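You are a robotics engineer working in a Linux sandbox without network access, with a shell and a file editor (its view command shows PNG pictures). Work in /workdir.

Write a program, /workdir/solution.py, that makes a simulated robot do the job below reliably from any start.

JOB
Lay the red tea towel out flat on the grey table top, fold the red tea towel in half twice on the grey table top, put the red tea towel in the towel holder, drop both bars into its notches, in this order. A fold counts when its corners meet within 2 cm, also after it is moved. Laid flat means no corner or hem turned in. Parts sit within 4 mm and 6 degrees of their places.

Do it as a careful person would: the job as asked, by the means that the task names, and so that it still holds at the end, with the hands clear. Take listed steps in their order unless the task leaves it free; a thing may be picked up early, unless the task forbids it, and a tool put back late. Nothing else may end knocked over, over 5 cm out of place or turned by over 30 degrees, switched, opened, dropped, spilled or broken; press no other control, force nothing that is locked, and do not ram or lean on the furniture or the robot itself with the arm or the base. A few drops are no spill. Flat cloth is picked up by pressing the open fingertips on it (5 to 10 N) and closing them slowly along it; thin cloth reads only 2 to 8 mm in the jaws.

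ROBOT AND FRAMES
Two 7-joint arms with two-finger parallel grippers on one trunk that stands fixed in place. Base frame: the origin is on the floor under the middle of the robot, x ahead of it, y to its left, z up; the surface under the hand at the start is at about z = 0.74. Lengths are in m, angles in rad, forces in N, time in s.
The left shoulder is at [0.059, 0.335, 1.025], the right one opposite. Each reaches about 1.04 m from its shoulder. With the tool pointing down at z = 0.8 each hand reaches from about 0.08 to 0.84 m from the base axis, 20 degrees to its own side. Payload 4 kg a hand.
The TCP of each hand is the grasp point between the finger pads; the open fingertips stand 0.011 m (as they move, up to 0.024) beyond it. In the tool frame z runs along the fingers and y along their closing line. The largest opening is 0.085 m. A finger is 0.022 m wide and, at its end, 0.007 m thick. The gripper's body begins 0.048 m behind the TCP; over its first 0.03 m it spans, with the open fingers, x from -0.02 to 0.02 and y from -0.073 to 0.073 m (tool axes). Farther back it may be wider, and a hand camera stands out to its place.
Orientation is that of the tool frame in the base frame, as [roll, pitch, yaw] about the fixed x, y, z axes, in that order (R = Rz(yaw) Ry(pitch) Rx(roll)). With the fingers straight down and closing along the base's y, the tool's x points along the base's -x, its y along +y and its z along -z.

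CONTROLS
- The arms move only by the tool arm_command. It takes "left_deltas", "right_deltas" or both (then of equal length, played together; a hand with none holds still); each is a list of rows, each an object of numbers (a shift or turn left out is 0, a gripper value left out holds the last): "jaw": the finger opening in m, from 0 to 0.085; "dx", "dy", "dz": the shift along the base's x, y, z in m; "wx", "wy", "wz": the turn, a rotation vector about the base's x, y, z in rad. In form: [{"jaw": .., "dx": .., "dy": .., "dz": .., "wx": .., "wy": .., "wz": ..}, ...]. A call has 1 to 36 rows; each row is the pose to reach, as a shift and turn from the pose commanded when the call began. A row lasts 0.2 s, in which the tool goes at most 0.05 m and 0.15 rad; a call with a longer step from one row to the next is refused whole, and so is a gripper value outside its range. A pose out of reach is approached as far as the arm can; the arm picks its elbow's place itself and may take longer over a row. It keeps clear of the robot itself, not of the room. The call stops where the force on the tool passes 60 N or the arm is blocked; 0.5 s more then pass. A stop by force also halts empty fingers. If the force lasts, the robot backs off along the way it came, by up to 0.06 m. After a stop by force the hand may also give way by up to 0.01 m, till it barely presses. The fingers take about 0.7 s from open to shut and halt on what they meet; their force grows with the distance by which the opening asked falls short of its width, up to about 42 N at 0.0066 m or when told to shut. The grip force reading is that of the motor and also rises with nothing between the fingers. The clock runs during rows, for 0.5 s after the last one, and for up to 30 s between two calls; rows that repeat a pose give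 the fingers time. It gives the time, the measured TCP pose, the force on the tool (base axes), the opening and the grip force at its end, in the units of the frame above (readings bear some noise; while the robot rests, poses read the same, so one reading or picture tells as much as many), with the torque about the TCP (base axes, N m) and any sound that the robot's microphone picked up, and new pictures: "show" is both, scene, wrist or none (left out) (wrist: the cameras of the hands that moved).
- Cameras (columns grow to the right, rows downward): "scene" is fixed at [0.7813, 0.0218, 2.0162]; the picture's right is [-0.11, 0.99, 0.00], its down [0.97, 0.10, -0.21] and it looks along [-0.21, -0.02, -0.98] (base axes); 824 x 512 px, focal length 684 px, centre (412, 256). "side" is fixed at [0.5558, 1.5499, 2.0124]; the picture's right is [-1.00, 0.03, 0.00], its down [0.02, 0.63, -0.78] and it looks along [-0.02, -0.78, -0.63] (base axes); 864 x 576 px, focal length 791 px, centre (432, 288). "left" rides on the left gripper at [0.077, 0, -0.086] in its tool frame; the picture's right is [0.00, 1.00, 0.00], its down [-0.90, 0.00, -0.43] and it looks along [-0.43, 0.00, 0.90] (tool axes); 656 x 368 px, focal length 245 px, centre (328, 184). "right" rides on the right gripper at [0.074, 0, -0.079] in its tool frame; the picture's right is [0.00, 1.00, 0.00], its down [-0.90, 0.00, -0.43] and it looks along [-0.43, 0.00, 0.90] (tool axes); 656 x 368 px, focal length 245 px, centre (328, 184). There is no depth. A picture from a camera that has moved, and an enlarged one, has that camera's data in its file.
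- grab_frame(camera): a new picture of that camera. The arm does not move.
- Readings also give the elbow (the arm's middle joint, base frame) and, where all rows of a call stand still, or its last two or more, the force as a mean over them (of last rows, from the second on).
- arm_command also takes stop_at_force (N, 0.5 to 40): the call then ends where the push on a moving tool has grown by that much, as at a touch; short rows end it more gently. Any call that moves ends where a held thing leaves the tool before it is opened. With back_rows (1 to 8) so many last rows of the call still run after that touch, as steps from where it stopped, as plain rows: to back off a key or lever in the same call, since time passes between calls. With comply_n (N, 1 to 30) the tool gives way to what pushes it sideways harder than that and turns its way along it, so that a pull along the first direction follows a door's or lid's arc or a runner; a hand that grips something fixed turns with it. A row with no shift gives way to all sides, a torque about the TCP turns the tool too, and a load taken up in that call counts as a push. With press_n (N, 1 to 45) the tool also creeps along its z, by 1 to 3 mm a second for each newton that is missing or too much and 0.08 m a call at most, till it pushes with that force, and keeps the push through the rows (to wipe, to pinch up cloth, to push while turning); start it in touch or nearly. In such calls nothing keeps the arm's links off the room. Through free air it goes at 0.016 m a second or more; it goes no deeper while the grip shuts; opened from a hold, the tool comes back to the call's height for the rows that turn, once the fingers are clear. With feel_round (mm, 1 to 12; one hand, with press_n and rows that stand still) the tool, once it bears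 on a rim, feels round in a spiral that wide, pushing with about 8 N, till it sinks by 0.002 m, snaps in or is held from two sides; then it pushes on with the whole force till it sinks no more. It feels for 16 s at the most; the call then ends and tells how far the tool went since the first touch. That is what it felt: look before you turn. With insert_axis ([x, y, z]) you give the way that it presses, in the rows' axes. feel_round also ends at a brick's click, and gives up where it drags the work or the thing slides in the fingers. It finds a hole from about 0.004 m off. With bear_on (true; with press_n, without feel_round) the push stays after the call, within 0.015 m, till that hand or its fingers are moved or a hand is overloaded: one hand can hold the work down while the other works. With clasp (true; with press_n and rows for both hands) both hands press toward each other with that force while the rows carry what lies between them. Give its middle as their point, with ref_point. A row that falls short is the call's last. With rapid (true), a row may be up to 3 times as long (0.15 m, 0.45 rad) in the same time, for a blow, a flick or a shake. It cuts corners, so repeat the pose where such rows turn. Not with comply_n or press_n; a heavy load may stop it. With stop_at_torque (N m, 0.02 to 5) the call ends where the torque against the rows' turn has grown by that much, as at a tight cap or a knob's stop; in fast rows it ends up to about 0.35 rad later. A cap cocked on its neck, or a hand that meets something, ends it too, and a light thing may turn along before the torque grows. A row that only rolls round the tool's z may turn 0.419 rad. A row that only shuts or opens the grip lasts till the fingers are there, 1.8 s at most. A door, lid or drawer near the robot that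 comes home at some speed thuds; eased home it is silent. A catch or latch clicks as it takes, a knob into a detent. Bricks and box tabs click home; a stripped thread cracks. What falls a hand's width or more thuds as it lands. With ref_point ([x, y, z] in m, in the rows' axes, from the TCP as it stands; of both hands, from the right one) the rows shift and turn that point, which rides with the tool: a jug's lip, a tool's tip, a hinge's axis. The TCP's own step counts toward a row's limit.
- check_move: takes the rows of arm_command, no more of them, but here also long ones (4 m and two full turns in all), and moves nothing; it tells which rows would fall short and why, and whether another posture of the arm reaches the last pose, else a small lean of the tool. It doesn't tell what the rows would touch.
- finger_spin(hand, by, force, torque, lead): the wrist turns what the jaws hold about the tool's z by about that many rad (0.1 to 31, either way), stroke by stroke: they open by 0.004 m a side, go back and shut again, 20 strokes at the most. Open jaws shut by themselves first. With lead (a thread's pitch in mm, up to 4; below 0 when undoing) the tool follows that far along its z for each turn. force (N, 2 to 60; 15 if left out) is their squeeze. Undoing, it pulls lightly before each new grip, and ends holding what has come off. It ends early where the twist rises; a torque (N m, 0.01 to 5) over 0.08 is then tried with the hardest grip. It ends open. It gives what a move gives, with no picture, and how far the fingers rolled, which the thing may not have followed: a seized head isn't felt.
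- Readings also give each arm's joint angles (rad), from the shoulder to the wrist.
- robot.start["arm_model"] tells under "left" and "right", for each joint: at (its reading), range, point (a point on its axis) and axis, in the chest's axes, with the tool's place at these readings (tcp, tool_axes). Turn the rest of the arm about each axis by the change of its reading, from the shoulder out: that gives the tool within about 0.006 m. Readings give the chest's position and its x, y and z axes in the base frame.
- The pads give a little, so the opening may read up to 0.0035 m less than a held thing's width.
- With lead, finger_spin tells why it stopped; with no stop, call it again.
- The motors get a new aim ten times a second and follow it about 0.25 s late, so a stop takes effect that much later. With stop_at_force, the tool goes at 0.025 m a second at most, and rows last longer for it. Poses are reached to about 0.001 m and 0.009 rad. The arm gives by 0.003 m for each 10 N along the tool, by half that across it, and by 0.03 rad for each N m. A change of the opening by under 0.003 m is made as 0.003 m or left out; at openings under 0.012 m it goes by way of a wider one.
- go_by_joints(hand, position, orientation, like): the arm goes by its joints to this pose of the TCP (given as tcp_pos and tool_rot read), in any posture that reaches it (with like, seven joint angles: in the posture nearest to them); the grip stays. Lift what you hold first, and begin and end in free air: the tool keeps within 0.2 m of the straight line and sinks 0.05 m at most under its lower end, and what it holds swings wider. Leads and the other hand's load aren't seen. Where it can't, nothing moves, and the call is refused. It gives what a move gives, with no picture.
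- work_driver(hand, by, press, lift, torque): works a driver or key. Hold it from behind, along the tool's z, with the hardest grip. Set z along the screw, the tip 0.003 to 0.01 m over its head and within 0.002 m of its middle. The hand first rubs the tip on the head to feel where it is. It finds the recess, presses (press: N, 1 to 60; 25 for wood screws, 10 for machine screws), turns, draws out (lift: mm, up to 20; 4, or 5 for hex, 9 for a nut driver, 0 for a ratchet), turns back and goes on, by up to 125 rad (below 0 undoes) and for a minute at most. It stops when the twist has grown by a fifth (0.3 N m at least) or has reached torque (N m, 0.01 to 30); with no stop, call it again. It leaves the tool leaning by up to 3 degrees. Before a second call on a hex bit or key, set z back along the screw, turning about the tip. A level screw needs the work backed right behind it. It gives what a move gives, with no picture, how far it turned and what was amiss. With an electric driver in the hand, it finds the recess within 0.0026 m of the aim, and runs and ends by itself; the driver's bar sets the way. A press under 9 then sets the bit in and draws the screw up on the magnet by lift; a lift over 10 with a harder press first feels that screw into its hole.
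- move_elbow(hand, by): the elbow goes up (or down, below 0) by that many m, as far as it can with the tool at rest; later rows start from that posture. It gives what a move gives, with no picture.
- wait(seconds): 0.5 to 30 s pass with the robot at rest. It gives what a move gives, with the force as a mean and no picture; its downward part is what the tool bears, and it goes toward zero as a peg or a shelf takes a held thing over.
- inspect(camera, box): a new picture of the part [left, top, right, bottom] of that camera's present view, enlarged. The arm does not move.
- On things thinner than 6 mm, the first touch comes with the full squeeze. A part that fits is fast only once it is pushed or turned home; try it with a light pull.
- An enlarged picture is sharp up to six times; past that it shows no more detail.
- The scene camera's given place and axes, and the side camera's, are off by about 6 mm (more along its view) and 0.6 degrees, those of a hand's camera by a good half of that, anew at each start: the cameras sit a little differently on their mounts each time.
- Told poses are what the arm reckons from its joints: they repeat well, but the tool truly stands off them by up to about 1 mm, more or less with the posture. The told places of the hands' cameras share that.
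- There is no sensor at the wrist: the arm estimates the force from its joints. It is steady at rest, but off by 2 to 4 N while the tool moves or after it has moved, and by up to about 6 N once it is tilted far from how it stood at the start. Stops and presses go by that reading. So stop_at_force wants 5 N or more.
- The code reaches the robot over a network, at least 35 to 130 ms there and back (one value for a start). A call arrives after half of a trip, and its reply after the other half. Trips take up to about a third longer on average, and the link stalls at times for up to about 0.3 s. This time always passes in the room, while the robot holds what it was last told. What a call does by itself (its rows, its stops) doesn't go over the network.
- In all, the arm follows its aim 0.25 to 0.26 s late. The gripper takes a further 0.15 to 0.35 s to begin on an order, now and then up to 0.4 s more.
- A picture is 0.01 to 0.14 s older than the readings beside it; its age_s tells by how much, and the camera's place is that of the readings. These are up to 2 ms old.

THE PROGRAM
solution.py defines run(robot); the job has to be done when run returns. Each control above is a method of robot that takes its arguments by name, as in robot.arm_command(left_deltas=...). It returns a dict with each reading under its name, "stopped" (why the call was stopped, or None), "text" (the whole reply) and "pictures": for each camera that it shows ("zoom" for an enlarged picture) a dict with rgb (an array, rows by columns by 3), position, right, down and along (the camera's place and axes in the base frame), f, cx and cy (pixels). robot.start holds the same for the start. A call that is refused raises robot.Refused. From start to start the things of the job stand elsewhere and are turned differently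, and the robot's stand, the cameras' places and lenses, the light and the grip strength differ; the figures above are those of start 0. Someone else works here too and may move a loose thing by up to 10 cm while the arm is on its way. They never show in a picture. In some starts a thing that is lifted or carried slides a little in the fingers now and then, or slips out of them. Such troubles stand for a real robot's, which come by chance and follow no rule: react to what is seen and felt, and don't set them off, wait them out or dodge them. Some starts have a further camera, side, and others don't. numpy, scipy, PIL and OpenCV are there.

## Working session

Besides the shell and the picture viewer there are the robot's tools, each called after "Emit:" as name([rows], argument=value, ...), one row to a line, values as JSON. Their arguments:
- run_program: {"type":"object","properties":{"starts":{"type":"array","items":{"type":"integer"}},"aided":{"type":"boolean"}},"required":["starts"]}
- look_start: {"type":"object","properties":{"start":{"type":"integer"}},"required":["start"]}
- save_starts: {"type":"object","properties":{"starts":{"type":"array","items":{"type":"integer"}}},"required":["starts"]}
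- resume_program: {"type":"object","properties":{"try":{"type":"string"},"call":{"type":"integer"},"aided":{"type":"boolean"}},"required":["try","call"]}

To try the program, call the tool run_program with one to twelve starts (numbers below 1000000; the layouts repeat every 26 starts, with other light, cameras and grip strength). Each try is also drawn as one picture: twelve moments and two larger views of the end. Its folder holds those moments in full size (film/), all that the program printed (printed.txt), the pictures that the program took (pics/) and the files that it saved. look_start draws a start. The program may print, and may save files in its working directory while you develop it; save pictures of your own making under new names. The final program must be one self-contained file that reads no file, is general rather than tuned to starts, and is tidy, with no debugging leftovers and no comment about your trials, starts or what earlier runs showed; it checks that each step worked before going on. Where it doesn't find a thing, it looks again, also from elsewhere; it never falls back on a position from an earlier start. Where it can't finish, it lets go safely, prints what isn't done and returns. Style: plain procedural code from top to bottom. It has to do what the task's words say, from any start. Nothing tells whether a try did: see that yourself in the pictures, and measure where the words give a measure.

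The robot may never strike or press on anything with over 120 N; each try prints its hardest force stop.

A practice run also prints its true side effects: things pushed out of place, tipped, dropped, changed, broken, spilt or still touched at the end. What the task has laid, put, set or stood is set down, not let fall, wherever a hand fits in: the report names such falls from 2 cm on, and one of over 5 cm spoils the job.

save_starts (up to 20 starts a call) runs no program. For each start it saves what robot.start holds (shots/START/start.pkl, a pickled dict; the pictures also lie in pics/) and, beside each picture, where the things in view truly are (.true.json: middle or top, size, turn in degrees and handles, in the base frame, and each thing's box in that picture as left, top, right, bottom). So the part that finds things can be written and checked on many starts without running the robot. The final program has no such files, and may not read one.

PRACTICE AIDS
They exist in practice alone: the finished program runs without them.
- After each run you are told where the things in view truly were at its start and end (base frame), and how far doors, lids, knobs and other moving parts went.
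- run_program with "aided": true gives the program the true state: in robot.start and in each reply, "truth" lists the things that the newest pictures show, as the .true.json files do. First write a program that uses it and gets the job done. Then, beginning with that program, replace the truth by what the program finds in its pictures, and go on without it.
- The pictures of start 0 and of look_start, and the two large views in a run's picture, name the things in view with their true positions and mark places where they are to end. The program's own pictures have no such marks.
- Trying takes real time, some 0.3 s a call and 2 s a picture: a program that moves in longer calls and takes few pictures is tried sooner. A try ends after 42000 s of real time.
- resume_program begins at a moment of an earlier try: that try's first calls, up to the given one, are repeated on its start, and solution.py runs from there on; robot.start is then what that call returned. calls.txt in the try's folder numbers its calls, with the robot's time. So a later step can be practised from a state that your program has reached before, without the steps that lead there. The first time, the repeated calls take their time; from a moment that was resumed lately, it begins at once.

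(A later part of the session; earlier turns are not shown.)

```bash
cd /workdir; cat core.py
```

```text
import math

import cv2
import numpy as np
from scipy import ndimage, optimize
from scipy.spatial.transform import Rotation

HANDS = ("left", "right")
OTHER = {"left": "right", "right": "left"}
SIDE = {"left": 1.0, "right": -1.0}
SHOULDER = {"left": np.array([0.06, 0.333, 1.025]), "right": np.array([0.06, -0.333, 1.025])}
UPPER_ARM, FOREARM, ARM_RADIUS, WRIST_TO_TIP, TCP_TO_TIP = 0.4208, 0.3143, 0.048, 0.3335, 0.024
HAND_BALLS = np.array([[0, -0.02, -0.02, 0.02], [0, 0.02, -0.02, 0.02], [0, -0.045, -0.075, 0.027], [0, 0.045, -0.075, 0.027],
                       [0, 0, -0.12, 0.04], [0, 0, -0.17, 0.042], [0, 0, -0.22, 0.045], [0, 0, -0.275, 0.046], [0.076, 0, -0.12, 0.023],
                       [0.047, -0.025, -0.18, 0.026], [0.047, 0.025, -0.18, 0.026], [-0.046, 0, -0.128, 0.027]])
CAMERA = np.array([0.076, 0.0, -0.107])
DOWN = np.diag([-1.0, 1.0, -1.0])
UP = np.array([0.0, 0.0, 1.0])
TOP, TABLE = 0.74, (0.69, 0.998)
LONG, SHORT, FIRM = 0.50, 0.345, 0.0016
HOLDER, RIM, NOTCH_AT, NOTCH_FLOOR = np.array([0.252, 0.332]), 0.029, 0.07, 0.046
BAR, SHAFT, CAP, CARRY = 0.28, 0.014, 0.022, 0.09
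END_INSET = 0.018
SWING = ((0.07, 0.06, 0.14, 0.4, 0.0), (0.15, 0.11, 0.2, 0.9, 0.0), (0.23, 0.13, 0.22, 1.57, 0.0), (0.3, 0.13, 0.22, 2.5, 0.15), (0.35, 0.13, 0.215, 3.1, 0.4))
LANDING = ((0.06, (0.08, 0.1), 0.6), (0.022, (0.037, 0.05), 0.7), (0.0, (0.011, 0.018), 0.7))
EVERYWHERE = (np.array([0.15, -1.1]), np.array([1.15, 0.7]))
S = {"mount": {hand: np.zeros(6) for hand in HANDS}, "calibrated": False, "wall": -2.0}


class Trouble(Exception):
    """The job cannot go on."""


class Retry(Exception):
    """A step went wrong and has to begin again with a new look."""


# ---------------------------------------------------------------- geometry

def norm(v):
    return float(np.linalg.norm(v))


def unit(v):
    v = np.asarray(v, float)
    return v / (norm(v) + 1e-12)


def along(angle):
    return np.array([np.cos(angle), np.sin(angle)])


def heading(v):
    return math.atan2(v[1], v[0])


def across(v):
    return np.array([-v[1], v[0]])


def wrap(angle, period=2 * math.pi):
    return (angle + period / 2) % period - period / 2


def at(xy, height):
    """The point that lies so high over the table top."""
    return np.array([xy[0], xy[1], TOP + height])


def turn(vector):
    return cv2.Rodrigues(np.asarray(vector, float))[0]


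def turn_vector(matrix):
    return Rotation.from_matrix(matrix).as_rotvec()


def tool_axes(yaw, lean):
    """Fingers down, turned by yaw (0: camera toward the robot), then leant so that they point along lean."""
    return turn([lean[1], -lean[0], 0.0]) @ turn([0.0, 0.0, yaw]) @ DOWN


def yaw_and_lean(axes, about):
    """The yaw, wound as near to about as can be, and the lean of a tool with these axes."""
    lean = unit(axes[:2, 2]) * math.acos(np.clip(-axes[2, 2], -1, 1))
    yaw = heading(tool_axes(0.0, lean).T @ axes[:, 1] * [-1, 1, 1]) - math.pi / 2
    return {"yaw": about + wrap(yaw - about), "lean": lean}


# ---------------------------------------------------------------- reach

def posture(hand, tip, axes):
    """Shoulder-to-wrist distance and wrist bend, with the elbow up."""
    z = axes[:, 2]
    wrist = tip - WRIST_TO_TIP * z - SHOULDER[hand]
    span = norm(wrist)
    rise = math.acos(np.clip((UPPER_ARM ** 2 + span ** 2 - FOREARM ** 2) / (2 * UPPER_ARM * span), -1, 1))
    out = wrist / span
    elbow = UPPER_ARM * (math.cos(rise) * out + math.sin(rise) * unit(UP - out[2] * out))
    return span, math.acos(np.clip(unit(wrist - elbow) @ z, -1, 1))


def reach_lean(hand, tip, lean=(0.0, 0.0), way=None, most=1.6):
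    """The lean nearest to the wished one, changed along way, with which the arm reaches tip; None if none does."""
    outward = unit((tip - SHOULDER[hand])[:2])
    way = outward if way is None else way * np.sign(way @ outward + 1e-9)
    lean = np.asarray(lean, float)
    sign = -1.0 if posture(hand, tip, tool_axes(0.0, lean))[0] < 0.275 else 1.0
    for extra in np.arange(0.0, most, 0.02):
        span, bend = posture(hand, tip, tool_axes(0.0, lean + sign * extra * way))
        if 0.275 <= span <= 0.712 and bend <= 1.9:
            return lean + sign * extra * way
    return None


def yaw_room(hand, tip, yaw):
    """How far the last joint stays from its ends."""
    return math.pi - abs(yaw - heading(tip - SHOULDER[hand]) - math.pi)


def pick_yaw(hand, tip, closing, near=None, then=()):
    """A yaw that shuts the fingers along closing and leaves room for the later (tip, turn) pairs."""
    near = S[hand]["yaw"] if near is None else near
    first = wrap(heading(closing) - math.pi / 2, math.pi)

    def cost(yaw):
        room = min([yaw_room(hand, tip, yaw)] + [yaw_room(hand, p, yaw + by) for p, by in then])
        return abs(yaw - near) + 40 * max(0.0, 0.3 - room)

    return min((first + k * math.pi for k in range(-1, 4)), key=cost)


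# ---------------------------------------------------------------- the arms' postures

def joints_of(hand):
    return np.array(S["now"][hand + "_joint angles"], float)


def arm_at(hand, joints):
    """The places of the arm's joints and of its TCP, the tool's axes, and how the tool follows each joint."""
    model, rotation, shift = S["arms"][hand], np.eye(3), np.array(S["now"]["chest position"], float)
    points, axes = [], []
    for point, axis, angle in zip(model["point"], model["axis"], joints - model["at"]):
        points.append(rotation @ point + shift)
        axes.append(rotation @ axis)
        rotation = turn(axes[-1] * angle) @ rotation
        shift = points[-1] - rotation @ point
    points, axes = np.array(points + [rotation @ model["tcp"] + shift]), np.array(axes)
    return points, rotation @ np.transpose(model["tool_axes"]), np.hstack([np.cross(axes, points[-1] - points[:-1]), axes]).T


def follow(hand, joints, state):
    """The joint angles that the arm takes for a hand state: it turns its joints as little as it can."""
    aim = tool_axes(state["yaw"], state["lean"])
    for _ in range(2):
        points, axes, slopes = arm_at(hand, joints)
        error = np.r_[state["tip"] - TCP_TO_TIP * aim[:, 2] - points[-1], turn_vector(aim @ axes.T)]
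        joints = joints + slopes.T @ np.linalg.solve(slopes @ slopes.T + 1e-4 * np.eye(6), error)
    return joints


def forecast(hand, joints, path):
    return np.array([joints := follow(hand, joints, state) for state in path])


def wall_gap(hand, course):
    """How near the elbow comes to the wall along the table's right edge."""
    return min(arm_at(hand, joints)[0][3, 1] for joints in course) - ARM_RADIUS - S["wall"]


def strain(hand, course):
    """How far the arm comes too near the wall or its joints' ends, or is left with its elbow aside; 0 if all is easy."""
    low, high = np.transpose(S["arms"][hand]["range"])
    ends = max(0.0, 0.07 - np.min([course - low, high - course]))
    return 40 * max(0.0, 0.045 - wall_gap(hand, course)) + 10 * ends + max(0.0, abs(course[-1, 2]) - 0.6)


def set_elbow(hand, path):
    """Swings the elbow, with the hand where it is, to the place from which the path is easiest; in small steps if it holds something."""
    choices = {0: joints_of(hand)}
    for sense in (1, -1):
        joints, swing = choices[0], sense * np.eye(7)[2]
        for step in range(1, 22):
            idle = np.linalg.svd(arm_at(hand, joints)[2])[2][-1]
            swing = idle * np.sign(idle @ swing)
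            choices[sense * step] = joints = follow(hand, joints + 0.1 * swing, S[hand])

    def cost(step):
        course = forecast(hand, choices[step], [S[hand]] + path[::-2][::-1])
        aside = np.abs(course[:, 2])
        return strain(hand, course) + 0.2 * (aside.mean() + aside[-1]) + 0.005 * abs(step)

    best, now = min(range(-21, 22, 3), key=cost), S["now"]
    for step in range(best, 0, -np.sign(best) * (3 if holds(hand) else 12) or 1)[::-1]:
        try:
            note(S["robot"].go_by_joints(hand=hand, position=now[hand + "_tcp_pos"], orientation=now[hand + "_tool_rot"], like=choices[step].tolist()))
        except S["robot"].Refused as why:
            log("   elbow refused", str(why)[:150])
            return
        log("   elbow", hand, choices[0][2], choices[step][2], joints_of(hand)[2], round(S["now"]["time_s"] - now["time_s"], 1), S["now"]["stopped"])


def clearance(joints):
    """The least gap between the two hands and arms."""
    balls = []
    for hand in HANDS:
        points, axes, _ = arm_at(hand, joints[hand])
        arm = np.vstack([np.linspace(points[5], points[3], 7), np.linspace(points[3], points[1], 8)])
        balls.append((np.vstack([points[-1] + (HAND_BALLS[:, :3] + TCP_TO_TIP * UP) @ axes.T, arm]), np.r_[HAND_BALLS[:, 3], [ARM_RADIUS] * len(arm)]))
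    (p, r), (q, s) = balls
    return float(np.min(np.linalg.norm(p[:, None] - q, axis=2) - r[:, None] - s))


def prepare(paths):
    """Sets the elbows of hands in free air for their paths, and makes sure that the arms meet neither the wall nor each other."""
    count = len(next(iter(paths.values())))
    courses = {hand: np.tile(joints_of(hand), (count + 1, 1)) for hand in HANDS}
    for hand, path in paths.items():
        courses[hand] = forecast(hand, joints_of(hand), [S[hand]] + path)
        if S[hand]["tip"][2] > TOP + 0.075 and strain(hand, courses[hand][1:]) > (0.4 if holds(hand) else 0.0):
            if P.get("v"): log("   strain", hand, courses[hand][1:].min(0), courses[hand][1:].max(0), wall_gap(hand, courses[hand]))
            set_elbow(hand, path)
            courses[hand] = forecast(hand, joints_of(hand), [S[hand]] + path)
        watch(hand, courses[hand])
        if wall_gap(hand, courses[hand]) < min(0.008, wall_gap(hand, courses[hand][:1]) - 0.003):
            raise Retry("an elbow would meet the wall")
    gaps = [clearance({hand: courses[hand][i] for hand in HANDS}) for i in range(count + 1)]
    if min(gaps) < 0.03: log("   tight", min(gaps), int(np.argmin(gaps)), count)
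    if min(gaps) < min(0.005, gaps[0] - 0.003):
        raise Retry("the arms would meet")


# ---------------------------------------------------------------- moving

def note(reply, zoomed=None):
    """Keeps the newest readings, and corrects the hand cameras' pictures by what is known of their mounts."""
    if "left_tcp_pos" in reply:
        S["now"] = reply
    pics = reply.get("pictures") or {}
    for name, hand in (("left", "left"), ("right", "right"), ("zoom", zoomed)):
        if name in pics and hand in HANDS:
            pics[name] = {**remounted(pics[name], S["mount"][hand]), "jaw": width(hand)}
    if "truth" in reply:
        S["truth"] = reply["truth"]
    return reply


def tool_pose(hand):
    now = S["now"]
    return np.array(now[hand + "_tcp_pos"], float), Rotation.from_euler("xyz", now[hand + "_tool_rot"]).as_matrix()


def tip_of(hand):
    tcp, axes = tool_pose(hand)
    return tcp + TCP_TO_TIP * axes[:, 2]


def width(hand):
    return S["now"][hand + "_width"]


def holds(hand):
    return S[hand]["jaw"] == 0.0 and width(hand) > 0.0007


def read_hand(hand):
    """Takes the hand's place, yaw and lean from the readings; the yaw's winding comes from the last joint."""
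    about = heading(tip_of(hand) - SHOULDER[hand]) + math.pi - SIDE[hand] * joints_of(hand)[6]
    if hand in S and abs(about - S[hand]["yaw"]) > 2.8: log("   winding", hand, about, S[hand]["yaw"])
    S[hand] = {"tip": tip_of(hand), **yaw_and_lean(tool_pose(hand)[1], about), "jaw": S.get(hand, {}).get("jaw")}


def play(paths, **options):
    """Plays lists of hand states, one for each row, in as many calls as it takes."""
    count = len(next(iter(paths.values())))
    prepare(paths)
    size = math.ceil(count / math.ceil(count / 36))
    for first in range(0, count, size):
        rows = {}
        for hand, path in paths.items():
            tcp, axes = tool_pose(hand)
            rows[hand + "_deltas"] = []
            for state in path[first:first + size]:
                aim = tool_axes(state["yaw"], state["lean"])
                step = np.r_[state["tip"] - TCP_TO_TIP * aim[:, 2] - tcp, turn_vector(aim @ axes.T)]
                row = dict(zip(("dx", "dy", "dz", "wx", "wy", "wz"), map(float, step)))
                if state["jaw"] is not None:
                    row["jaw"] = float(state["jaw"])
                rows[hand + "_deltas"].append(row)
        last = first + size >= count
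        try:
            reply = note(S["robot"].arm_command(**rows, **{k: v for k, v in options.items() if last or k != "show"}))
        except S["robot"].Refused as why:
            raise Retry(str(why)) from why
        missed = 0.0
        trace(rows, options)
        for hand, path in paths.items():
            S[hand] = dict(path[min(first + size, count) - 1])
            miss = norm(tip_of(hand) - S[hand]["tip"])
            if miss > 0.008 or reply["stopped"]:
                log("   off", hand, round(miss, 4), (reply["stopped"] or "")[:60], [x[:400] for x in reply["text"].split("\n") if "short" in x])
            missed = max(missed, miss)
            read_hand(hand)
        if reply["stopped"] and "stop_at_force" in options and "left the tool" not in reply["stopped"]:
            break
        if reply["stopped"] or missed > 0.05:
            raise Retry(reply["stopped"] or "a hand fell short of its goal")
    return reply


def go_home():
    """Takes each arm, by its joints, to the posture in which it began."""
    start, done = S["robot"].start, []
    for hand in HANDS * 2:
        try:
            if hand not in done:
                note(S["robot"].go_by_joints(hand=hand, position=start[hand + "_tcp_pos"], orientation=start[hand + "_tool_rot"], like=start[hand + "_joint angles"]))
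                done.append(hand)
        except S["robot"].Refused as why:
            log("   home refused", str(why)[:150])
            continue
        read_hand(hand)


def between(hand, a, b, part):
    state = {k: a[k] + (b[k] - a[k]) * part for k in ("tip", "yaw", "lean")}
    lean = reach_lean(hand, state["tip"], state["lean"])
    state["lean"] = state["lean"] if lean is None else lean
    state["jaw"] = b["jaw"]
    return state


def row_load(a, b, speed):
    """The step from one hand state to the next, as a part of what one row may hold."""
    ra, rb = tool_axes(a["yaw"], a["lean"]), tool_axes(b["yaw"], b["lean"])
    shift = norm(b["tip"] - a["tip"] - TCP_TO_TIP * (rb[:, 2] - ra[:, 2]))
    return max(shift / (0.2 * speed), norm(turn_vector(rb @ ra.T)) / 0.14)


def move(goals, speed=0.23, hold=0, **options):
    """Moves the hands together through their lists of goals (tip, yaw, lean, jaw; what is left out stays)."""
    goals = {h: g if isinstance(g, list) else [g] for h, g in goals.items()}
    ends = {h: dict(S[h]) for h in goals}
    paths = {h: [dict(S[h])] for h in goals}
    for leg in range(max(len(g) for g in goals.values())):
        starts = ends
        ends = {h: {**starts[h], **(g[leg] if leg < len(g) else {})} for h, g in goals.items()}
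        for end in ends.values():
            end["tip"], end["lean"] = np.asarray(end["tip"], float), np.asarray(end["lean"], float)
        parts = np.linspace(0.0, 1.0, 13)
        fine = {h: [paths[h][-1]] + [between(h, starts[h], ends[h], p) for p in parts[1:]] for h in goals}
        loads = np.max([[row_load(a, b, speed) for a, b in zip(f, f[1:])] for f in fine.values()], axis=0)
        total = np.r_[0.0, np.cumsum(loads + 1e-6)]
        for place in np.interp(np.linspace(0.0, total[-1], math.ceil(total[-1]) + 1)[1:], total, range(13)):
            i = min(int(place), 11)
            for h, f in fine.items():
                state = {k: f[i][k] + (f[i + 1][k] - f[i][k]) * (place - i) for k in ("tip", "yaw", "lean")}
                paths[h].append({**state, "jaw": ends[h]["jaw"]})
    return play({h: p[1:] + [p[-1]] * hold for h, p in paths.items()}, **options)


# ---------------------------------------------------------------- seeing

def project(pic, points):
    d = np.asarray(points, float) - pic["position"]
    depth = np.maximum(d @ pic["along"], 1e-6)
    return np.stack([pic["cx"] + pic["f"] * (d @ pic["right"]) / depth, pic["cy"] + pic["f"] * (d @ pic["down"]) / depth], -1)


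def remounted(pic, fix):
    """The picture with its camera shifted and turned a little, both in the camera's own axes."""
    axes = np.array([pic["right"], pic["down"], pic["along"]], float)
    return {**pic, "position": pic["position"] + fix[:3] @ axes, **dict(zip(("right", "down", "along"), turn(fix[3:]) @ axes))}


def grab(camera):
    return note(S["robot"].grab_frame(camera=camera))["pictures"][camera]


def enlarged(hand, pic, points):
    """A new, enlarged picture of the part of pic that holds the points."""
    px, size = project(pic, points), pic["rgb"].shape[1::-1]
    box = np.r_[np.clip(px.min(0), 0, np.subtract(size, 60)), np.clip(px.max(0), 60, size)]
    return note(S["robot"].inspect(camera=hand, box=[int(v) for v in box]), hand)["pictures"]["zoom"]


def over(hand, xy, yaw, height, ahead=0.17):
    """The goal at which the hand's camera is so high over the table and sees xy a little ahead, leaning round it for reach."""
    outward = unit(xy - SHOULDER[hand][:2])
    for angle in sorted(np.arange(-0.5, 0.9, 0.02), key=abs):
        axes = tool_axes(yaw, angle * outward)
        ray = axes @ [-ahead, 0.0, 1.0]
        tip = at(xy, 0.0) + ray * height / ray[2] - axes @ CAMERA
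        span, bend = posture(hand, tip, axes)
        if 0.28 <= span <= 0.708 and bend <= 1.88:
            return {"tip": tip, "yaw": yaw, "lean": angle * outward}
    raise Retry("a place to be looked at is out of reach")


def look(goals):
    """Moves the hands to their goals and gives their cameras' pictures."""
    reply = move(goals, hold=1, show="wrist")
    return {h: reply["pictures"][h] if h in reply["pictures"] else grab(h) for h in goals}


def disc(radius):
    return cv2.getStructuringElement(cv2.MORPH_ELLIPSE, (2 * radius + 1, 2 * radius + 1))


def sample(pic, points):
    """The picture's colours at a grid of points, and which of them it shows clear of the hand's own fingers."""
    px = (project(pic, points) - 0.5).astype(np.float32)
    rows, cols = pic["rgb"].shape[:2]
    shown = (px[..., 0] > 0) & (px[..., 0] < cols - 1) & (px[..., 1] > 0) & (px[..., 1] < rows - 1)
    if "jaw" in pic:
        u, v = np.abs(px[..., 0] - pic["cx"]) / pic["f"], (px[..., 1] - pic["cy"]) / pic["f"]
        gap = 4.0 * pic["jaw"]
        shown &= (v < 0.11) | (u > 0.12 + gap + 1.25 * (v - 0.11)) | ((u < gap - 0.05) & (v < 0.55))
    return cv2.remap(np.asarray(pic["rgb"], np.float32), px[..., 0], px[..., 1], cv2.INTER_LINEAR), shown


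def from_above(pic, low, high, height, cell):
    """The picture redrawn on a level plane (rows along x, columns along y), and where it has something to show."""
    x, y = np.meshgrid(np.arange(low[0], high[0], cell), np.arange(low[1], high[1], cell), indexing="ij")
    return sample(pic, np.stack([x, y, np.full_like(x, TOP + height)], -1))


def tints(rgb, shown):
    """Redness, yellowness and brightness as logarithms, each against the grey of the table."""
    r, g, b = np.moveaxis(np.log(rgb + 6.0), -1, 0)
    red, yellow, light = r - g, g - b, g
    grey = shown & (red < 0.24) & (yellow < 0.3) & (light > np.percentile(light[shown], 90) - 0.7)
    if grey.sum() < 50:
        grey = shown
    return [c - np.median(c[grey]) for c in (red, yellow, light)]


def cloth_view(pics, low, high, height=0.002, cell=0.001):
    """The towel seen from above in one or more pictures: its mask, its outline, and where nothing is known."""
    best = None
    for pic in pics:
        rgb, shown = from_above(pic, low, high, height, cell)
        if shown.sum() < 500:
            continue
        red, yellow, light = tints(cv2.GaussianBlur(rgb, (0, 0), 0.8), shown)
        dark = ((light < -0.8) & (red < 0.25)).astype(np.uint8)
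        dark = cv2.dilate(cv2.morphologyEx(dark, cv2.MORPH_OPEN, disc(9)), disc(5))
        x, y = np.ogrid[low[0]:high[0]:cell, low[1]:high[1]:cell]
        range_ = np.sqrt((x - pic["position"][0]) ** 2 + (y - pic["position"][1]) ** 2 + (pic["position"][2] - TOP) ** 2)
        layer = np.dstack([np.where(shown & (dark == 0), 1.0 / range_, 0.0), red, yellow, light, rgb])
        best = layer if best is None else np.where(layer[..., :1] > best[..., :1], layer, best)
    if best is None:
        return None
    known, red, yellow, light = best[..., 0] > 0, best[..., 1], best[..., 2], best[..., 3]
    strong = (known & (red > 0.5) & (yellow < 0.3 * red)).astype(np.uint8)
    strong = cv2.morphologyEx(strong, cv2.MORPH_OPEN, disc(2))
    pale = known & (red > 0.085) & (yellow < 0.6 * red + 0.06) & (cv2.dilate(strong, disc(13)) > 0)
    mask = cv2.morphologyEx(((strong > 0) | pale).astype(np.uint8), cv2.MORPH_OPEN, disc(1))
    mask = cv2.morphologyEx(np.pad(mask, 14), cv2.MORPH_CLOSE, disc(13))[14:-14, 14:-14].copy()
    contours = cv2.findContours(mask, cv2.RETR_EXTERNAL, cv2.CHAIN_APPROX_NONE)[0]
    contour = max(contours, key=cv2.contourArea, default=None)
    if contour is None or cv2.contourArea(contour) * cell ** 2 < 0.0006:
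        return None
    mask = cv2.drawContours(np.zeros_like(mask), [contour], -1, 1, -1)
    cells = contour[:, 0, ::-1]
    edge = cv2.erode(np.pad(known, 1).astype(np.uint8), disc(5))[1:-1, 1:-1][cells[:, 0], cells[:, 1]] > 0
    ring = ndimage.gaussian_filter1d(cells * cell + low, 1.5, axis=0, mode="wrap")
    run = np.r_[0.0, np.cumsum(np.linalg.norm(np.diff(ring, axis=0), axis=1))]
    even = np.arange(0.0, run[-1], 0.001)
    outline = np.stack([np.interp(even, run, ring[:, k]) for k in (0, 1)], -1)
    free = np.interp(even, run, edge.astype(float)) > 0.99
    if np.sum(outline[:, 0] * np.roll(outline[:, 1], -1) - outline[:, 1] * np.roll(outline[:, 0], -1)) < 0:
        outline, free = outline[::-1], free[::-1]
    return {"mask": mask, "known": known, "outline": outline, "free": free, "low": np.array(low), "cell": cell, "rgb": best[..., 4:],
            "red": red, "area": mask.sum() * cell ** 2, "middle": np.array(ndimage.center_of_mass(mask)) * cell + low}


def fit_line(points):
    """A point, the direction from the first point to the last, and the scatter about the line."""
    middle = points.mean(0)
    way = np.linalg.svd(points - middle, full_matrices=False)[2][0]
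    way = way * np.sign(way @ (points[-1] - points[0]) + 1e-12)
    return middle, way, float(np.std((points - middle) @ across(way)))


def crossing(p, u, q, v):
    return p + u * ((q - p) @ across(v)) / (u @ across(v) + 1e-12)


def straight_run(view, index, step):
    """How many outline points on from index, in the sense of step, stay on one straight line."""
    line = view["outline"]
    points = line[(index + step * np.arange(8, min(640, len(line) // 2))) % len(line)]
    run = 0
    for n in range(12, len(points), 4):
        chord = unit(points[n] - points[0])
        if np.abs((points[:n] - points[0]) @ across(chord)).max() > 0.003 + 0.000018 * n:
            break
        run = n
    return run + 8


def weave_match(view, xy, way, radius=0.033):
    """How the checks round xy run: the size of the number tells how plainly, its real part how well along and across way."""
    i, j = np.round((xy - view["low"]) / view["cell"]).astype(int)
    r = int(radius / view["cell"])
    box = np.s_[max(i - r, 0):max(i + r, 2), max(j - r, 0):max(j + r, 2)]
    inside = cv2.erode(view["mask"] & view["known"], disc(3))[box]
    if inside.sum() < 200:
        return 0j
    dx, dy = np.gradient(cv2.GaussianBlur(view["red"][box], (0, 0), 1.5))
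    weight = (dx ** 2 + dy ** 2) * inside
    return np.sum(weight * np.exp(4j * (np.arctan2(dy, dx) - heading(way)))) / (weight.sum() + 1e-9)


def find_tips(view):
    """The pointed places of the outline, each with its two edges and whether it is a flat corner of the towel."""
    line, count = view["outline"], len(view["outline"])
    ahead, behind = np.roll(line, -22, 0) - line, line - np.roll(line, 22, 0)
    bend = np.arctan2(behind[:, 0] * ahead[:, 1] - behind[:, 1] * ahead[:, 0], np.sum(ahead * behind, 1))
    tips = []
    for i in np.flatnonzero((bend > 0.7) & (bend == ndimage.maximum_filter1d(bend, 41, mode="wrap"))):
        if not view["free"][(i + np.arange(-20, 21)) % count].all():
            continue
        runs = [straight_run(view, i, s) for s in (1, -1)]
        (p, u, su), (q, v, sv) = (fit_line(line[(i + s * np.arange(8, np.clip(n - 10, 50, 80))) % count]) for s, n in zip((1, -1), runs))
        angle = math.acos(np.clip(u @ v, -1, 1))
        point = crossing(p, u, q, v) if 0.9 < angle < 2.3 else line[i]
        blunt = float(np.min(np.linalg.norm(line - point, axis=1)))
        point = point if blunt < 0.012 else line[i]
        inward = unit(unit(p - line[i]) + unit(q - line[i]))
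        weave = weave_match(view, point + 0.05 * inward, along(heading(inward) + math.pi / 4))
        around = point + 0.08 * along(np.linspace(0.0, 2 * math.pi, 72, endpoint=False)).T
        bulk = 4 * np.mean(ndimage.map_coordinates(view["mask"], ((around - view["low"]) / view["cell"]).T, order=0))
        tips.append({"point": point, "inward": inward, "edges": (u, v), "angle": angle, "blunt": blunt, "weave": weave.real, "plain": abs(weave), "bulk": bulk,
                     "runs": [n * 0.001 for n in runs], "ends": [line[(i + s * n) % count] for s, n in zip((1, -1), runs)],
                     "clean": abs(angle - math.pi / 2) < 0.27 and blunt < 0.01 and max(su, sv) < 0.0017 and weave.real > 0.42})
    return tips
```

```bash
cd /workdir; cat cloth.py
```

```text
# ---------------------------------------------------------------- handling cloth

def finger_short(jaw):
    """How far the open fingertips stay behind the place of the shut ones."""
    return 0.013 * (jaw / 0.085) ** 2.3


def level_lean(hand, xy, yaw, most=0.5):
    """A lean about the closing line that reaches xy, so that both fingertips meet the table together."""
    return reach_lean(hand, at(xy, 0.0), way=along(yaw), most=most)


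def side_yaw(hand):
    """The yaw at which the hand's camera stands toward the other hand."""
    return math.pi - SIDE[hand] * math.pi / 2


def zone_view(pics, height=0.002):
    table = S["table"]
    return cloth_view(pics, np.array([table["near"] - 0.03, table["middle"] - 0.42]), np.array([table["far"], table["left"] + 0.03]), height)


def survey_pictures(x=None):
    """Looks at the free part of the table with both hands' cameras."""
    table = S["table"]
    x = table["front"] + 0.13 if x is None else x
    return list(look({h: {**over(h, np.array([x, table["middle"] + SIDE[h] * 0.16]), side_yaw(h), 0.47), "jaw": 0.085} for h in HANDS}).values())


def survey():
    pics = survey_pictures()
    view = zone_view(pics)
    show("survey", view, find_tips(view) if view else (), pics=pics); st("survey")
    if view is None:
        raise Retry("the towel is not seen")
    return {**view, "pics": pics}


def close_look(aims):
    """Looks closely at a tip with each hand, (tip, yaw) for each, and gives the tips as seen from there."""
    pics = look({h: {**over(h, t["point"] + 0.02 * t["inward"], yaw, 0.225, 0.24), "jaw": 0.07} for h, (t, yaw) in aims.items()})
    found = {}
    for hand, (tip, _) in aims.items():
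        view = cloth_view([pics[hand]], tip["point"] - 0.14, tip["point"] + 0.14)
        tips = find_tips(view) if view else []
        show("close" + hand[0], view, tips, pics=[pics[hand]])
        tips = [t for t in tips if norm(t["point"] - tip["point"]) < 0.035 and t["inward"] @ tip["inward"] > 0.5]
        if tips:
            found[hand] = min(tips, key=lambda t: norm(t["point"] - tip["point"]))
        elif view is not None and np.min(np.linalg.norm(view["outline"][view["free"]] - tip["point"], axis=1), initial=1.0) < 0.012:
            found[hand] = tip
        else:
            raise Retry("the towel is not where it was")
    return found


def find_mount(pics, xy):
    """The shift and turn of a hand's camera at which its pictures of the spread towel round xy agree best."""
    x, y = np.meshgrid(*(np.arange(c - 0.18, c + 0.18, 0.003) for c in xy), indexing="ij")
    grid = np.stack([x, y, np.full_like(x, TOP + 0.002)], -1)
    doubt, fix = np.array([0.004, 0.004, 0.012, 0.006, 0.006, 0.006]), np.zeros(6)

    def misfit(fix, blur, shown=None):
        rgb, seen = map(np.array, zip(*(sample(remounted(pic, fix * doubt), grid) for pic in pics)))
        shown = ndimage.binary_erosion(seen, np.ones((1, 4 * blur + 1, 4 * blur + 1))) if shown is None else shown
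        red = ndimage.gaussian_filter(np.log((rgb[..., 0] + 6) / (rgb[..., 1] + 6)), (0, blur, blur))
        return (red - (red * shown).sum(0) / np.maximum(shown.sum(0), 1))[shown], shown

    for blur in (4, 4, 4, 3, 3, 2, 2, 1, 1, 1, 1):
        error, shown = misfit(fix, blur)
        slopes = np.array([(misfit(fix + 0.1 * step, blur, shown)[0] - error) / 0.1 for step in np.eye(6)])
        weighted = slopes / (error.var() + error ** 2) / (60 * blur ** 2)
        fix = fix - np.linalg.solve(weighted @ slopes.T + np.eye(6), weighted @ error + fix)
    log("mount", (fix * doubt).round(4).tolist(), float(error.std()))
    return fix * doubt if np.abs(fix).max() < 4 else np.zeros(6)


def calibrate(view):
    """Finds how the hands' cameras sit on their mounts, from pictures of the spread towel at several yaws and heights."""
    spots = {h: view["middle"] + [0.0, SIDE[h] * 0.16] for h in HANDS}
    shots = [look({h: over(h, spots[h], side_yaw(h) + SIDE[h] * by, height, 0.2) for h in HANDS})
             for by, height in ((0.0, 0.26), (math.pi / 2, 0.3), (math.pi, 0.26), (math.pi, 0.44), (math.pi / 2, 0.44))]
    pickle.dump((shots, view["pics"], spots), open("calib.pkl", "wb"))
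    S["mount"] = {h: find_mount([shot[h] for shot in shots] + [pic], spots[h]) for h, pic in zip(HANDS, view["pics"])}
    S["calibrated"] = True


def edge_from(view, origin, way, band=0.03):
    """How far the outline lies from origin along way."""
    line = view["outline"] - origin
    far = line @ way
    far = far[(np.abs(line @ across(way)) < band) & (far > 0)]
    return float(np.median(far)) if len(far) else 0.0


def outline_box(view, way):
    """The rectangle that fits the outline, its length about along way, and how far the outline falls short of it or spills over it."""
    angle = math.radians(cv2.minAreaRect(view["outline"].astype(np.float32))[2])
    way, middle = along(heading(way) + wrap(angle - heading(way), math.pi / 2)), view["middle"]
    for _ in range(3):
        ahead, behind = (edge_from(view, middle, s * way, 0.06) for s in (1, -1))
        length, middle = ahead + behind, middle + way * (ahead - behind) / 2
        cuts = [middle + s * way * 0.33 * length for s in (1, -1)]
        sides = np.array([[edge_from(view, cut, s * across(way), 0.12 * length) for s in (1, -1)] for cut in cuts])
        cuts = [cut + across(way) * (left - right) / 2 for cut, (left, right) in zip(cuts, sides)]
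        middle, way, breadth = np.mean(cuts, 0), unit(cuts[0] - cuts[1]), sides.sum() / 2
    own = (view["outline"] - middle) @ np.array([way, across(way)]).T
    out = np.max(np.abs(own) - [length / 2, breadth / 2], axis=1)
    blunt = [np.min(np.linalg.norm(own - [u * length / 2, v * breadth / 2], axis=1)) for u in (-1, 1) for v in (-1, 1)]
    box = {"view": view, "middle": middle, "way": way, "length": length, "breadth": breadth, "short": max(-out.min(), 0.7 * max(blunt)), "spill": out.max(),
           "blunt": max(blunt)}
    log("box", middle, round(math.degrees(heading(way)), 1), *(round(float(box[k]), 4) for k in ("length", "breadth", "short", "spill")), np.array(blunt), np.ptp(own, axis=0), "free", float(view["free"].mean()))
    return box


def measure(view, height):
    """Looks at both ends of the spread towel from close above; gives the rectangle that fits it."""
    box = outline_box(view, [0.0, 1.0])
    by = heading(box["way"]) - math.pi / 2
    pics = look({h: over(h, box["middle"] + SIDE[h] * box["way"] * 0.2, side_yaw(h) + by, 0.27, 0.2) for h in HANDS})
    pics = view["pics"] + list(pics.values())
    view = zone_view(pics, height)
    if view is None:
        raise Retry("the towel is not where it was")
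    show("measure", view, pics=pics); log("gaps", gaps())
    return outline_box(view, box["way"])


def squeeze(jobs, parts):
    """Presses the open fingers on the cloth and takes the outer one to these parts of its gap, while the inner one stays.

    A job is (the inner finger's place, inward, gap, yaw)."""
    goals, ways = {}, {}
    for hand, (spot, inward, gap, yaw) in jobs.items():
        closing = across(along(yaw)) * np.sign(across(along(yaw)) @ inward)
        xy = spot - closing * gap / 2
        lean = reach_lean(hand, at(xy, 0.0), way=along(yaw), most=0.75)
        lean = reach_lean(hand, at(xy, 0.0)) if lean is None else lean
        if lean is None:
            raise Retry("the towel is out of reach")
        low = 0.007 - finger_short(gap) + 0.011 * math.sin(norm(lean))
        goals[hand] = [{"tip": at(xy, 0.06), "yaw": yaw, "lean": lean, "jaw": gap}, {"tip": at(xy, 0.018)}, {"tip": at(xy, low)}]
        ways[hand] = np.r_[closing * gap / 2, 0.0]
    move(goals, speed=0.18)
    play({h: [{**S[h], "jaw": S[h]["jaw"] * k, "tip": S[h]["tip"] + (1 - k) * way} for k in [1.0] * 5 + list(parts)] for h, way in ways.items()}, press_n=7)


def pinch(jobs):
    """Takes the cloth's edge, the outer finger starting just off it. A job is (edge, inward, depth, yaw)."""
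    squeeze({h: (edge + depth * inward, inward, depth + 0.012, yaw) for h, (edge, inward, depth, yaw) in jobs.items()}, np.r_[np.linspace(1, 0, 8)[1:], 0.0])
    st("shut")
    return all(width(hand) > FIRM for hand in jobs)


def curl_up(jobs):
    """Puckers the cloth just inside its hem and smooths it again, so that the hem curls up and can be taken without being doubled."""
    gap, least = P["curl"]
    parts = np.r_[np.linspace(1, least, 7)[1:], least, least, np.linspace(least, 1, 7)[1:], 1.0]
    squeeze({h: (edge + (0.012 + gap) * inward, inward, gap, yaw) for h, (edge, inward, _, yaw) in jobs.items()}, parts); st("smooth")
    move({h: {"tip": at(S[h]["tip"], 0.03)} for h in jobs}); st("curled"); snaps("curled", HANDS)


def lifts(hands):
    """Lifts what the hands have pinched a little; if one has no firm hold, they set it down again and let go."""
    spots = {h: S[h]["tip"] for h in hands}
    if all(width(hand) > FIRM for hand in hands):
        try:
            move({h: {"tip": at(spots[h], 0.075)} for h in hands}, speed=0.13, hold=1)
        except Retry as why:
            log("   lift:", str(why)[:70], [width(h) for h in hands])
        if all(holds(hand) for hand in hands):
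            return True
        move({h: {"tip": at(spots[h], 0.012)} for h in hands}, speed=0.13)
    log("weak")
    let_go(hands)
    return False


def check_hold(*hands):
    for hand in hands:
        if not holds(hand):
            raise Retry("the %s hand is empty" % hand)


def let_go(hands=HANDS, jaw=0.04):
    """Opens the hands where they are and lifts them clear."""
    move({h: [{"jaw": jaw}, {}, {}, {}, {"tip": at(S[h]["tip"], max(0.1, S[h]["tip"][2] - TOP))}] for h in hands})


def put_down():
    """Draws whatever cloth still hangs from the hands well onto the table, and lets go."""
    hands = [h for h in HANDS if holds(h) and S[h]["tip"][2] > TOP + 0.05]
    if len(hands) == 1:
        hand, table = hands[0], S["table"]
        move({OTHER[hand]: [{"jaw": 0.04}, {"tip": S[OTHER[hand]]["tip"] + [0.0, -SIDE[hand] * 0.1, 0.08]}, park(OTHER[hand], table["middle"])]})
        move({hand: [{"tip": at([table["front"] + x, table["middle"]], z), "lean": (0.0, 0.0)} for x, z in ((0.1, 0.55), (0.2, 0.2), (0.3, 0.04))]})
    elif hands:
        shift = at([S["table"]["front"] + 0.25, S["table"]["middle"]], 0.04) - (S["left"]["tip"] + S["right"]["tip"]) / 2
        move({h: [{"tip": S[h]["tip"] + shift * [0.5, 1.0, 0.0]}, {"tip": S[h]["tip"] + shift}] for h in HANDS})
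    let_go()


def recover():
    """Puts down what is held; arms that have got into an awkward posture first go back to the one they began in."""
    for _ in range(2):
        try:
            put_down()
            if all(abs(joints_of(hand)[2]) < 1.3 for hand in HANDS):
                return
        except Retry as why:
            log("   recover:", str(why)[:70])
        go_home()


def pull_taut(most):
    """Draws the hands apart along y until the cloth pulls; gives the span."""
    span = abs(S["left"]["tip"][1] - S["right"]["tip"][1])
    if most > span:
        move({h: {"tip": S[h]["tip"] + [0.0, SIDE[h] * (most - span) / 2, 0.0]} for h in HANDS}, speed=0.025, stop_at_force=5)
    check_hold(*HANDS)
    return norm(tip_of("left") - tip_of("right"))


def pair(x, height, span, y=None, **more):
    """Goals for two hands that hold a line along y."""
    y = S["table"]["middle"] if y is None else y
    return {h: {"tip": at([x, y + SIDE[h] * span / 2], height), **more} for h in HANDS}


def together(*pairs):
    return {h: [p[h] for p in pairs] for h in HANDS}


def tip_yaw(hand, tip):
    """The yaw that pinches a tip so that the cloth will face the other hand at yaw pi, and how far reach turns it aside."""
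    middle = heading(at(tip["point"], 0.0) - SHOULDER[hand]) + math.pi
    for by in sorted(np.arange(-3.1, 3.11, 0.1), key=abs):
        yaw = middle + wrap(heading(tip["inward"]) - SIDE[hand] * math.pi / 2 + by - middle)
        if abs(yaw - middle) < math.pi - 0.25 and level_lean(hand, tip["point"], yaw) is not None:
            return yaw, abs(by)
    return middle, math.pi


def take_tip(hand, tip):
    """Pinches a tip of the towel along its middle line."""
    for depth in (0.04, 0.046, 0.052):
        tip = close_look({hand: (tip, tip_yaw(hand, tip)[0])})[hand]
        pinch({hand: (tip["point"], tip["inward"], depth, tip_yaw(hand, tip)[0])})
        if lifts([hand]):
            return
    raise Retry("a tip of the towel cannot be pinched")


def park(hand, y):
    """The goal where a hand waits while the other one works round y."""
    y = SIDE[hand] * max(SIDE[hand] * y + 0.33, 0.1)
    return {"tip": at([S["table"]["front"] + 0.02, y], 0.25), "lean": (0.0, 0.0), "yaw": math.pi}


def draw_in(span, length, end, low=0.01, y=None):
    """Lets the held cloth hang beyond the table's near edge and draws it in over that edge, until the hands are at x = end."""
    near = S["table"]["near"]
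    legs = [pair(x, z, span, y) for x, z in ((near - 0.04, length + 0.04), (near - 0.04, max(0.08, length - 0.13)), (near + 0.04, 0.065),
                                               (min(near + 0.13, end - 0.03), max(low, 0.028)), (end - 0.01, max(low, 0.016)), (end, low))]
    for leg in legs:
        for hand in HANDS:
            leg[hand]["lean"] = (0.0, 0.0)
    move(together(*legs[:2]), speed=0.2); st("over")
    check_hold(*HANDS)
    move(together(*legs[2:]), speed=0.17)
    check_hold(*HANDS); st("laid")


def take_lowest(holder):
    """Hangs the towel from one hand, draws it in over the table's edge and takes its free end with the other hand."""
    near, middle = S["table"]["near"], S["table"]["middle"]
    taker, side = OTHER[holder], SIDE[holder]
    y = np.clip(0.0, middle - 0.15, middle + 0.15)
    move({holder: [{"tip": at(S[holder]["tip"], 0.2), "lean": (0.0, 0.0)}, {"tip": at([near + 0.12, y], 0.6), "yaw": side_yaw(holder)}],
          taker: park(taker, y)})
    check_hold(holder); st("hang")
    move({holder: [{"tip": at([max(near - 0.07, 0.19), y], height)} for height in (0.6, 0.4)]}, speed=0.2); st("over")
    spot = np.array([near + 0.12, y + side * 0.03])
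    reply = move({holder: [{"tip": at([near + 0.1, y + side * 0.03], 0.3)}, {"tip": at([near + 0.43, y + side * 0.15], 0.3)}, {}],
                  taker: [{}, {"yaw": side_yaw(holder), "jaw": 0.06}, over(taker, spot, side_yaw(holder), 0.307)]}, speed=0.2, show="wrist")
    check_hold(holder); st("strip")
    view = zone_view([reply["pictures"][taker]])
    tips = find_tips(view) if view else []
    show("strip", view, tips, pics=[reply["pictures"][taker]])
    if not tips:
        raise Retry("no free end")
    take_tip(taker, max(tips, key=lambda t: norm(t["point"] - S[holder]["tip"][:2]) + 0.04 * t["clean"]))


def stretch(height, slack, most):
    """Raises both hands with the cloth between them and pulls it taut; gives the span."""
    hang = pair(S["table"]["near"] + 0.08, height, slack, lean=(0.0, 0.0), yaw=math.pi)
    move(hang)
    return pull_taut(most) - 0.007


def lay_diagonal():
    """Lays the towel down doubled along the line between the hands. Gives the hand at which the upper layer's long hem ends."""
    table = S["table"]
    span = stretch(0.33, 0.4, 0.6)
    log("diagonal span", span); st("taut")
    end = max(table["near"] + 0.33, 0.62)
    draw_in(span, 0.29, end, 0.045, table["middle"] + 0.015)
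    if span < 0.5:
        return None
    pics = [grab(hand) for hand in HANDS]
    view = zone_view(pics)
    spots = [np.array([end - x, table["middle"] + 0.015 + y]) for x in (0.06, 0.1) for y in (-0.1, -0.05, 0.0, 0.05, 0.1)]
    twist = sum(weave_match(view, spot, [0.0, 1.0]) for spot in spots) if view else 0j
    show("twist", view, marks=spots, pics=pics); log("twist", twist)
    return "left" if twist.imag < 0 else "right"


def hand_over(hand):
    """Sets one hand's end of the towel down and lifts that hand."""
    move({hand: {"tip": at(S[hand]["tip"][:2] - [0.0, SIDE[hand] * 0.025], 0.014)}}, speed=0.1)
    let_go([hand])


def take_peak(hand):
    """Takes the corner of the upper layer that lies on this hand's side; False if no flat corner is there."""
    held = S[OTHER[hand]]["tip"][:2]
    spot = held + [-0.26, SIDE[hand] * 0.39]
    yaw = side_yaw(OTHER[hand])
    pic = look({hand: {**over(hand, spot, yaw, 0.357), "jaw": 0.07}})[hand]
    view = zone_view([pic])
    tips = find_tips(view) if view else []
    show("peak", view, tips, pics=[pic])
    tips = [t for t in tips if norm(t["point"] - spot) < 0.1 and t["angle"] < 2.0 and t["weave"] > 0.3]
    if tips:
        take_tip(hand, max(tips, key=lambda t: norm(t["point"] - held)))
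    return bool(tips)


def open_out(view, tips):
    """Finds a diagonal by letting the towel hang, goes on from there to a long hem, and lays the towel down from that."""
    def merit(choice):
        hand, tip = choice
        return (0.5 * tip["clean"] + tip["plain"] - tip["bulk"] + 4 * norm(tip["point"] - view["middle"]) + 1.5 * tip["point"][0]
                - 0.7 * tip_yaw(hand, tip)[1] - norm(tip["point"] - SHOULDER[hand][:2]))

    holder, tip = max(((h, t) for h in HANDS for t in tips), key=merit)
    move({OTHER[holder]: park(OTHER[holder], tip["point"][1])})
    take_tip(holder, tip)
    for _ in range(3):
        take_lowest(holder)
        keeper = lay_diagonal()
        holder = keeper or OTHER[holder]
        hand_over(OTHER[holder])
        if keeper and take_peak(OTHER[holder]):
            span = stretch(0.39, 0.38, LONG)
            log("hem span", span); st("taut")
            draw_in(span, SHORT, S["table"]["front"] + SHORT - 0.015, 0.014)
            break
    let_go()


def long_hems(view, tips):
    """The pairs of corners, the left one first, that a straight long hem joins."""
    pairs = []
    for a, b in zip(tips, tips[1:] + tips[:1]):
        a, b = sorted((a, b), key=lambda t: -t["point"][1])
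        way = unit(a["point"] - b["point"])
        hem = np.linspace(a["point"], b["point"], 12)
        straight = all(np.min(np.linalg.norm(view["outline"] - p, axis=1)) < 0.045 for p in hem)
        square = all(1.2 < t["angle"] < 2.05 and t["weave"] > 0.3 for t in (a, b))
        if straight and square and way[1] > 0.75 and LONG - 0.06 < norm(a["point"] - b["point"]) < LONG + 0.025:
            pairs.append((a, b))
    return pairs


def lay_from_hem(ends, deeper, curl):
    """Takes a long hem by its corners, lets the towel hang from it, and draws it in over the table's edge."""
    way = unit(ends[0]["point"] - ends[1]["point"])
    inward = across(way) * np.sign(across(way) @ ends[0]["inward"])
    yaws = {h: side_yaw(h) + heading(way) - math.pi / 2 for h in HANDS}
    tips = close_look({h: (t, yaws[h]) for h, t in zip(HANDS, ends)})
    jobs = {h: (t["point"] - SIDE[h] * 0.014 * way, inward, (P["tipup"] if curl else 0.033) + deeper, yaws[h]) for h, t in tips.items()}
    if curl:
        curl_up(jobs)
    pinch(jobs)
    if not lifts(HANDS):
        return False
    span = norm(S["left"]["tip"] - S["right"]["tip"])
    hang = pair(S["table"]["near"] + 0.08, SHORT + 0.04, span - 0.004)
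    for hand in HANDS:
        hang[hand].update(yaw=side_yaw(hand), lean=(0.0, 0.0))
    move(hang)
    check_hold(*HANDS)
    draw_in(span - 0.002, SHORT, S["table"]["front"] + SHORT - 0.02, 0.008)
    if inward[0] > 0:
        move({h: [{"jaw": 0.04, "tip": S[h]["tip"] + [0.018, 0.0, 0.0]}, {}, {}, {}, {"tip": S[h]["tip"] + [0.055, 0.0, 0.0]}] for h in HANDS}, speed=0.08)
    let_go()
    return True


def is_flat(box):
    return box["length"] > LONG - 0.016 and box["breadth"] > SHORT + 0.003 and max(box["short"], box["spill"], box["blunt"]) < 0.0105


def lay_flat():
    """Works on the towel until it lies flat with its long hems along y; gives the rectangle that fits it."""
    lays = misses = 0
    for _ in range(P["tries"]):
        try:
            view = survey()
            spread = view["area"] / (LONG * SHORT)
            log("spread", spread)
            if spread > 0.8 and not S["calibrated"]:
                calibrate(view)
                continue
            if spread > 0.92 and lays >= 2 and is_flat(box := measure(view, 0.002)):
                return box
            tips = find_tips(view)
            hems = long_hems(view, tips)
            log("hems", [(a["point"].round(3).tolist(), b["point"].round(3).tolist()) for a, b in hems])
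            if hems and misses < 3 and lays < (5 if spread > 0.8 else 1):
                laid = lay_from_hem(min(hems, key=lambda e: e[0]["point"][0] + e[1]["point"][0]), 0.004 * misses, lays in P["curl_lays"] and not misses and curl_left())
                lays, misses = (lays + 1, 0) if laid else (lays, misses + 1)
            else:
                lays = misses = 0
                open_out(view, tips)
        except Retry as why:
            log("again:", why)
            lays = 0
            recover()
    raise Trouble("the towel does not lie flat")
```

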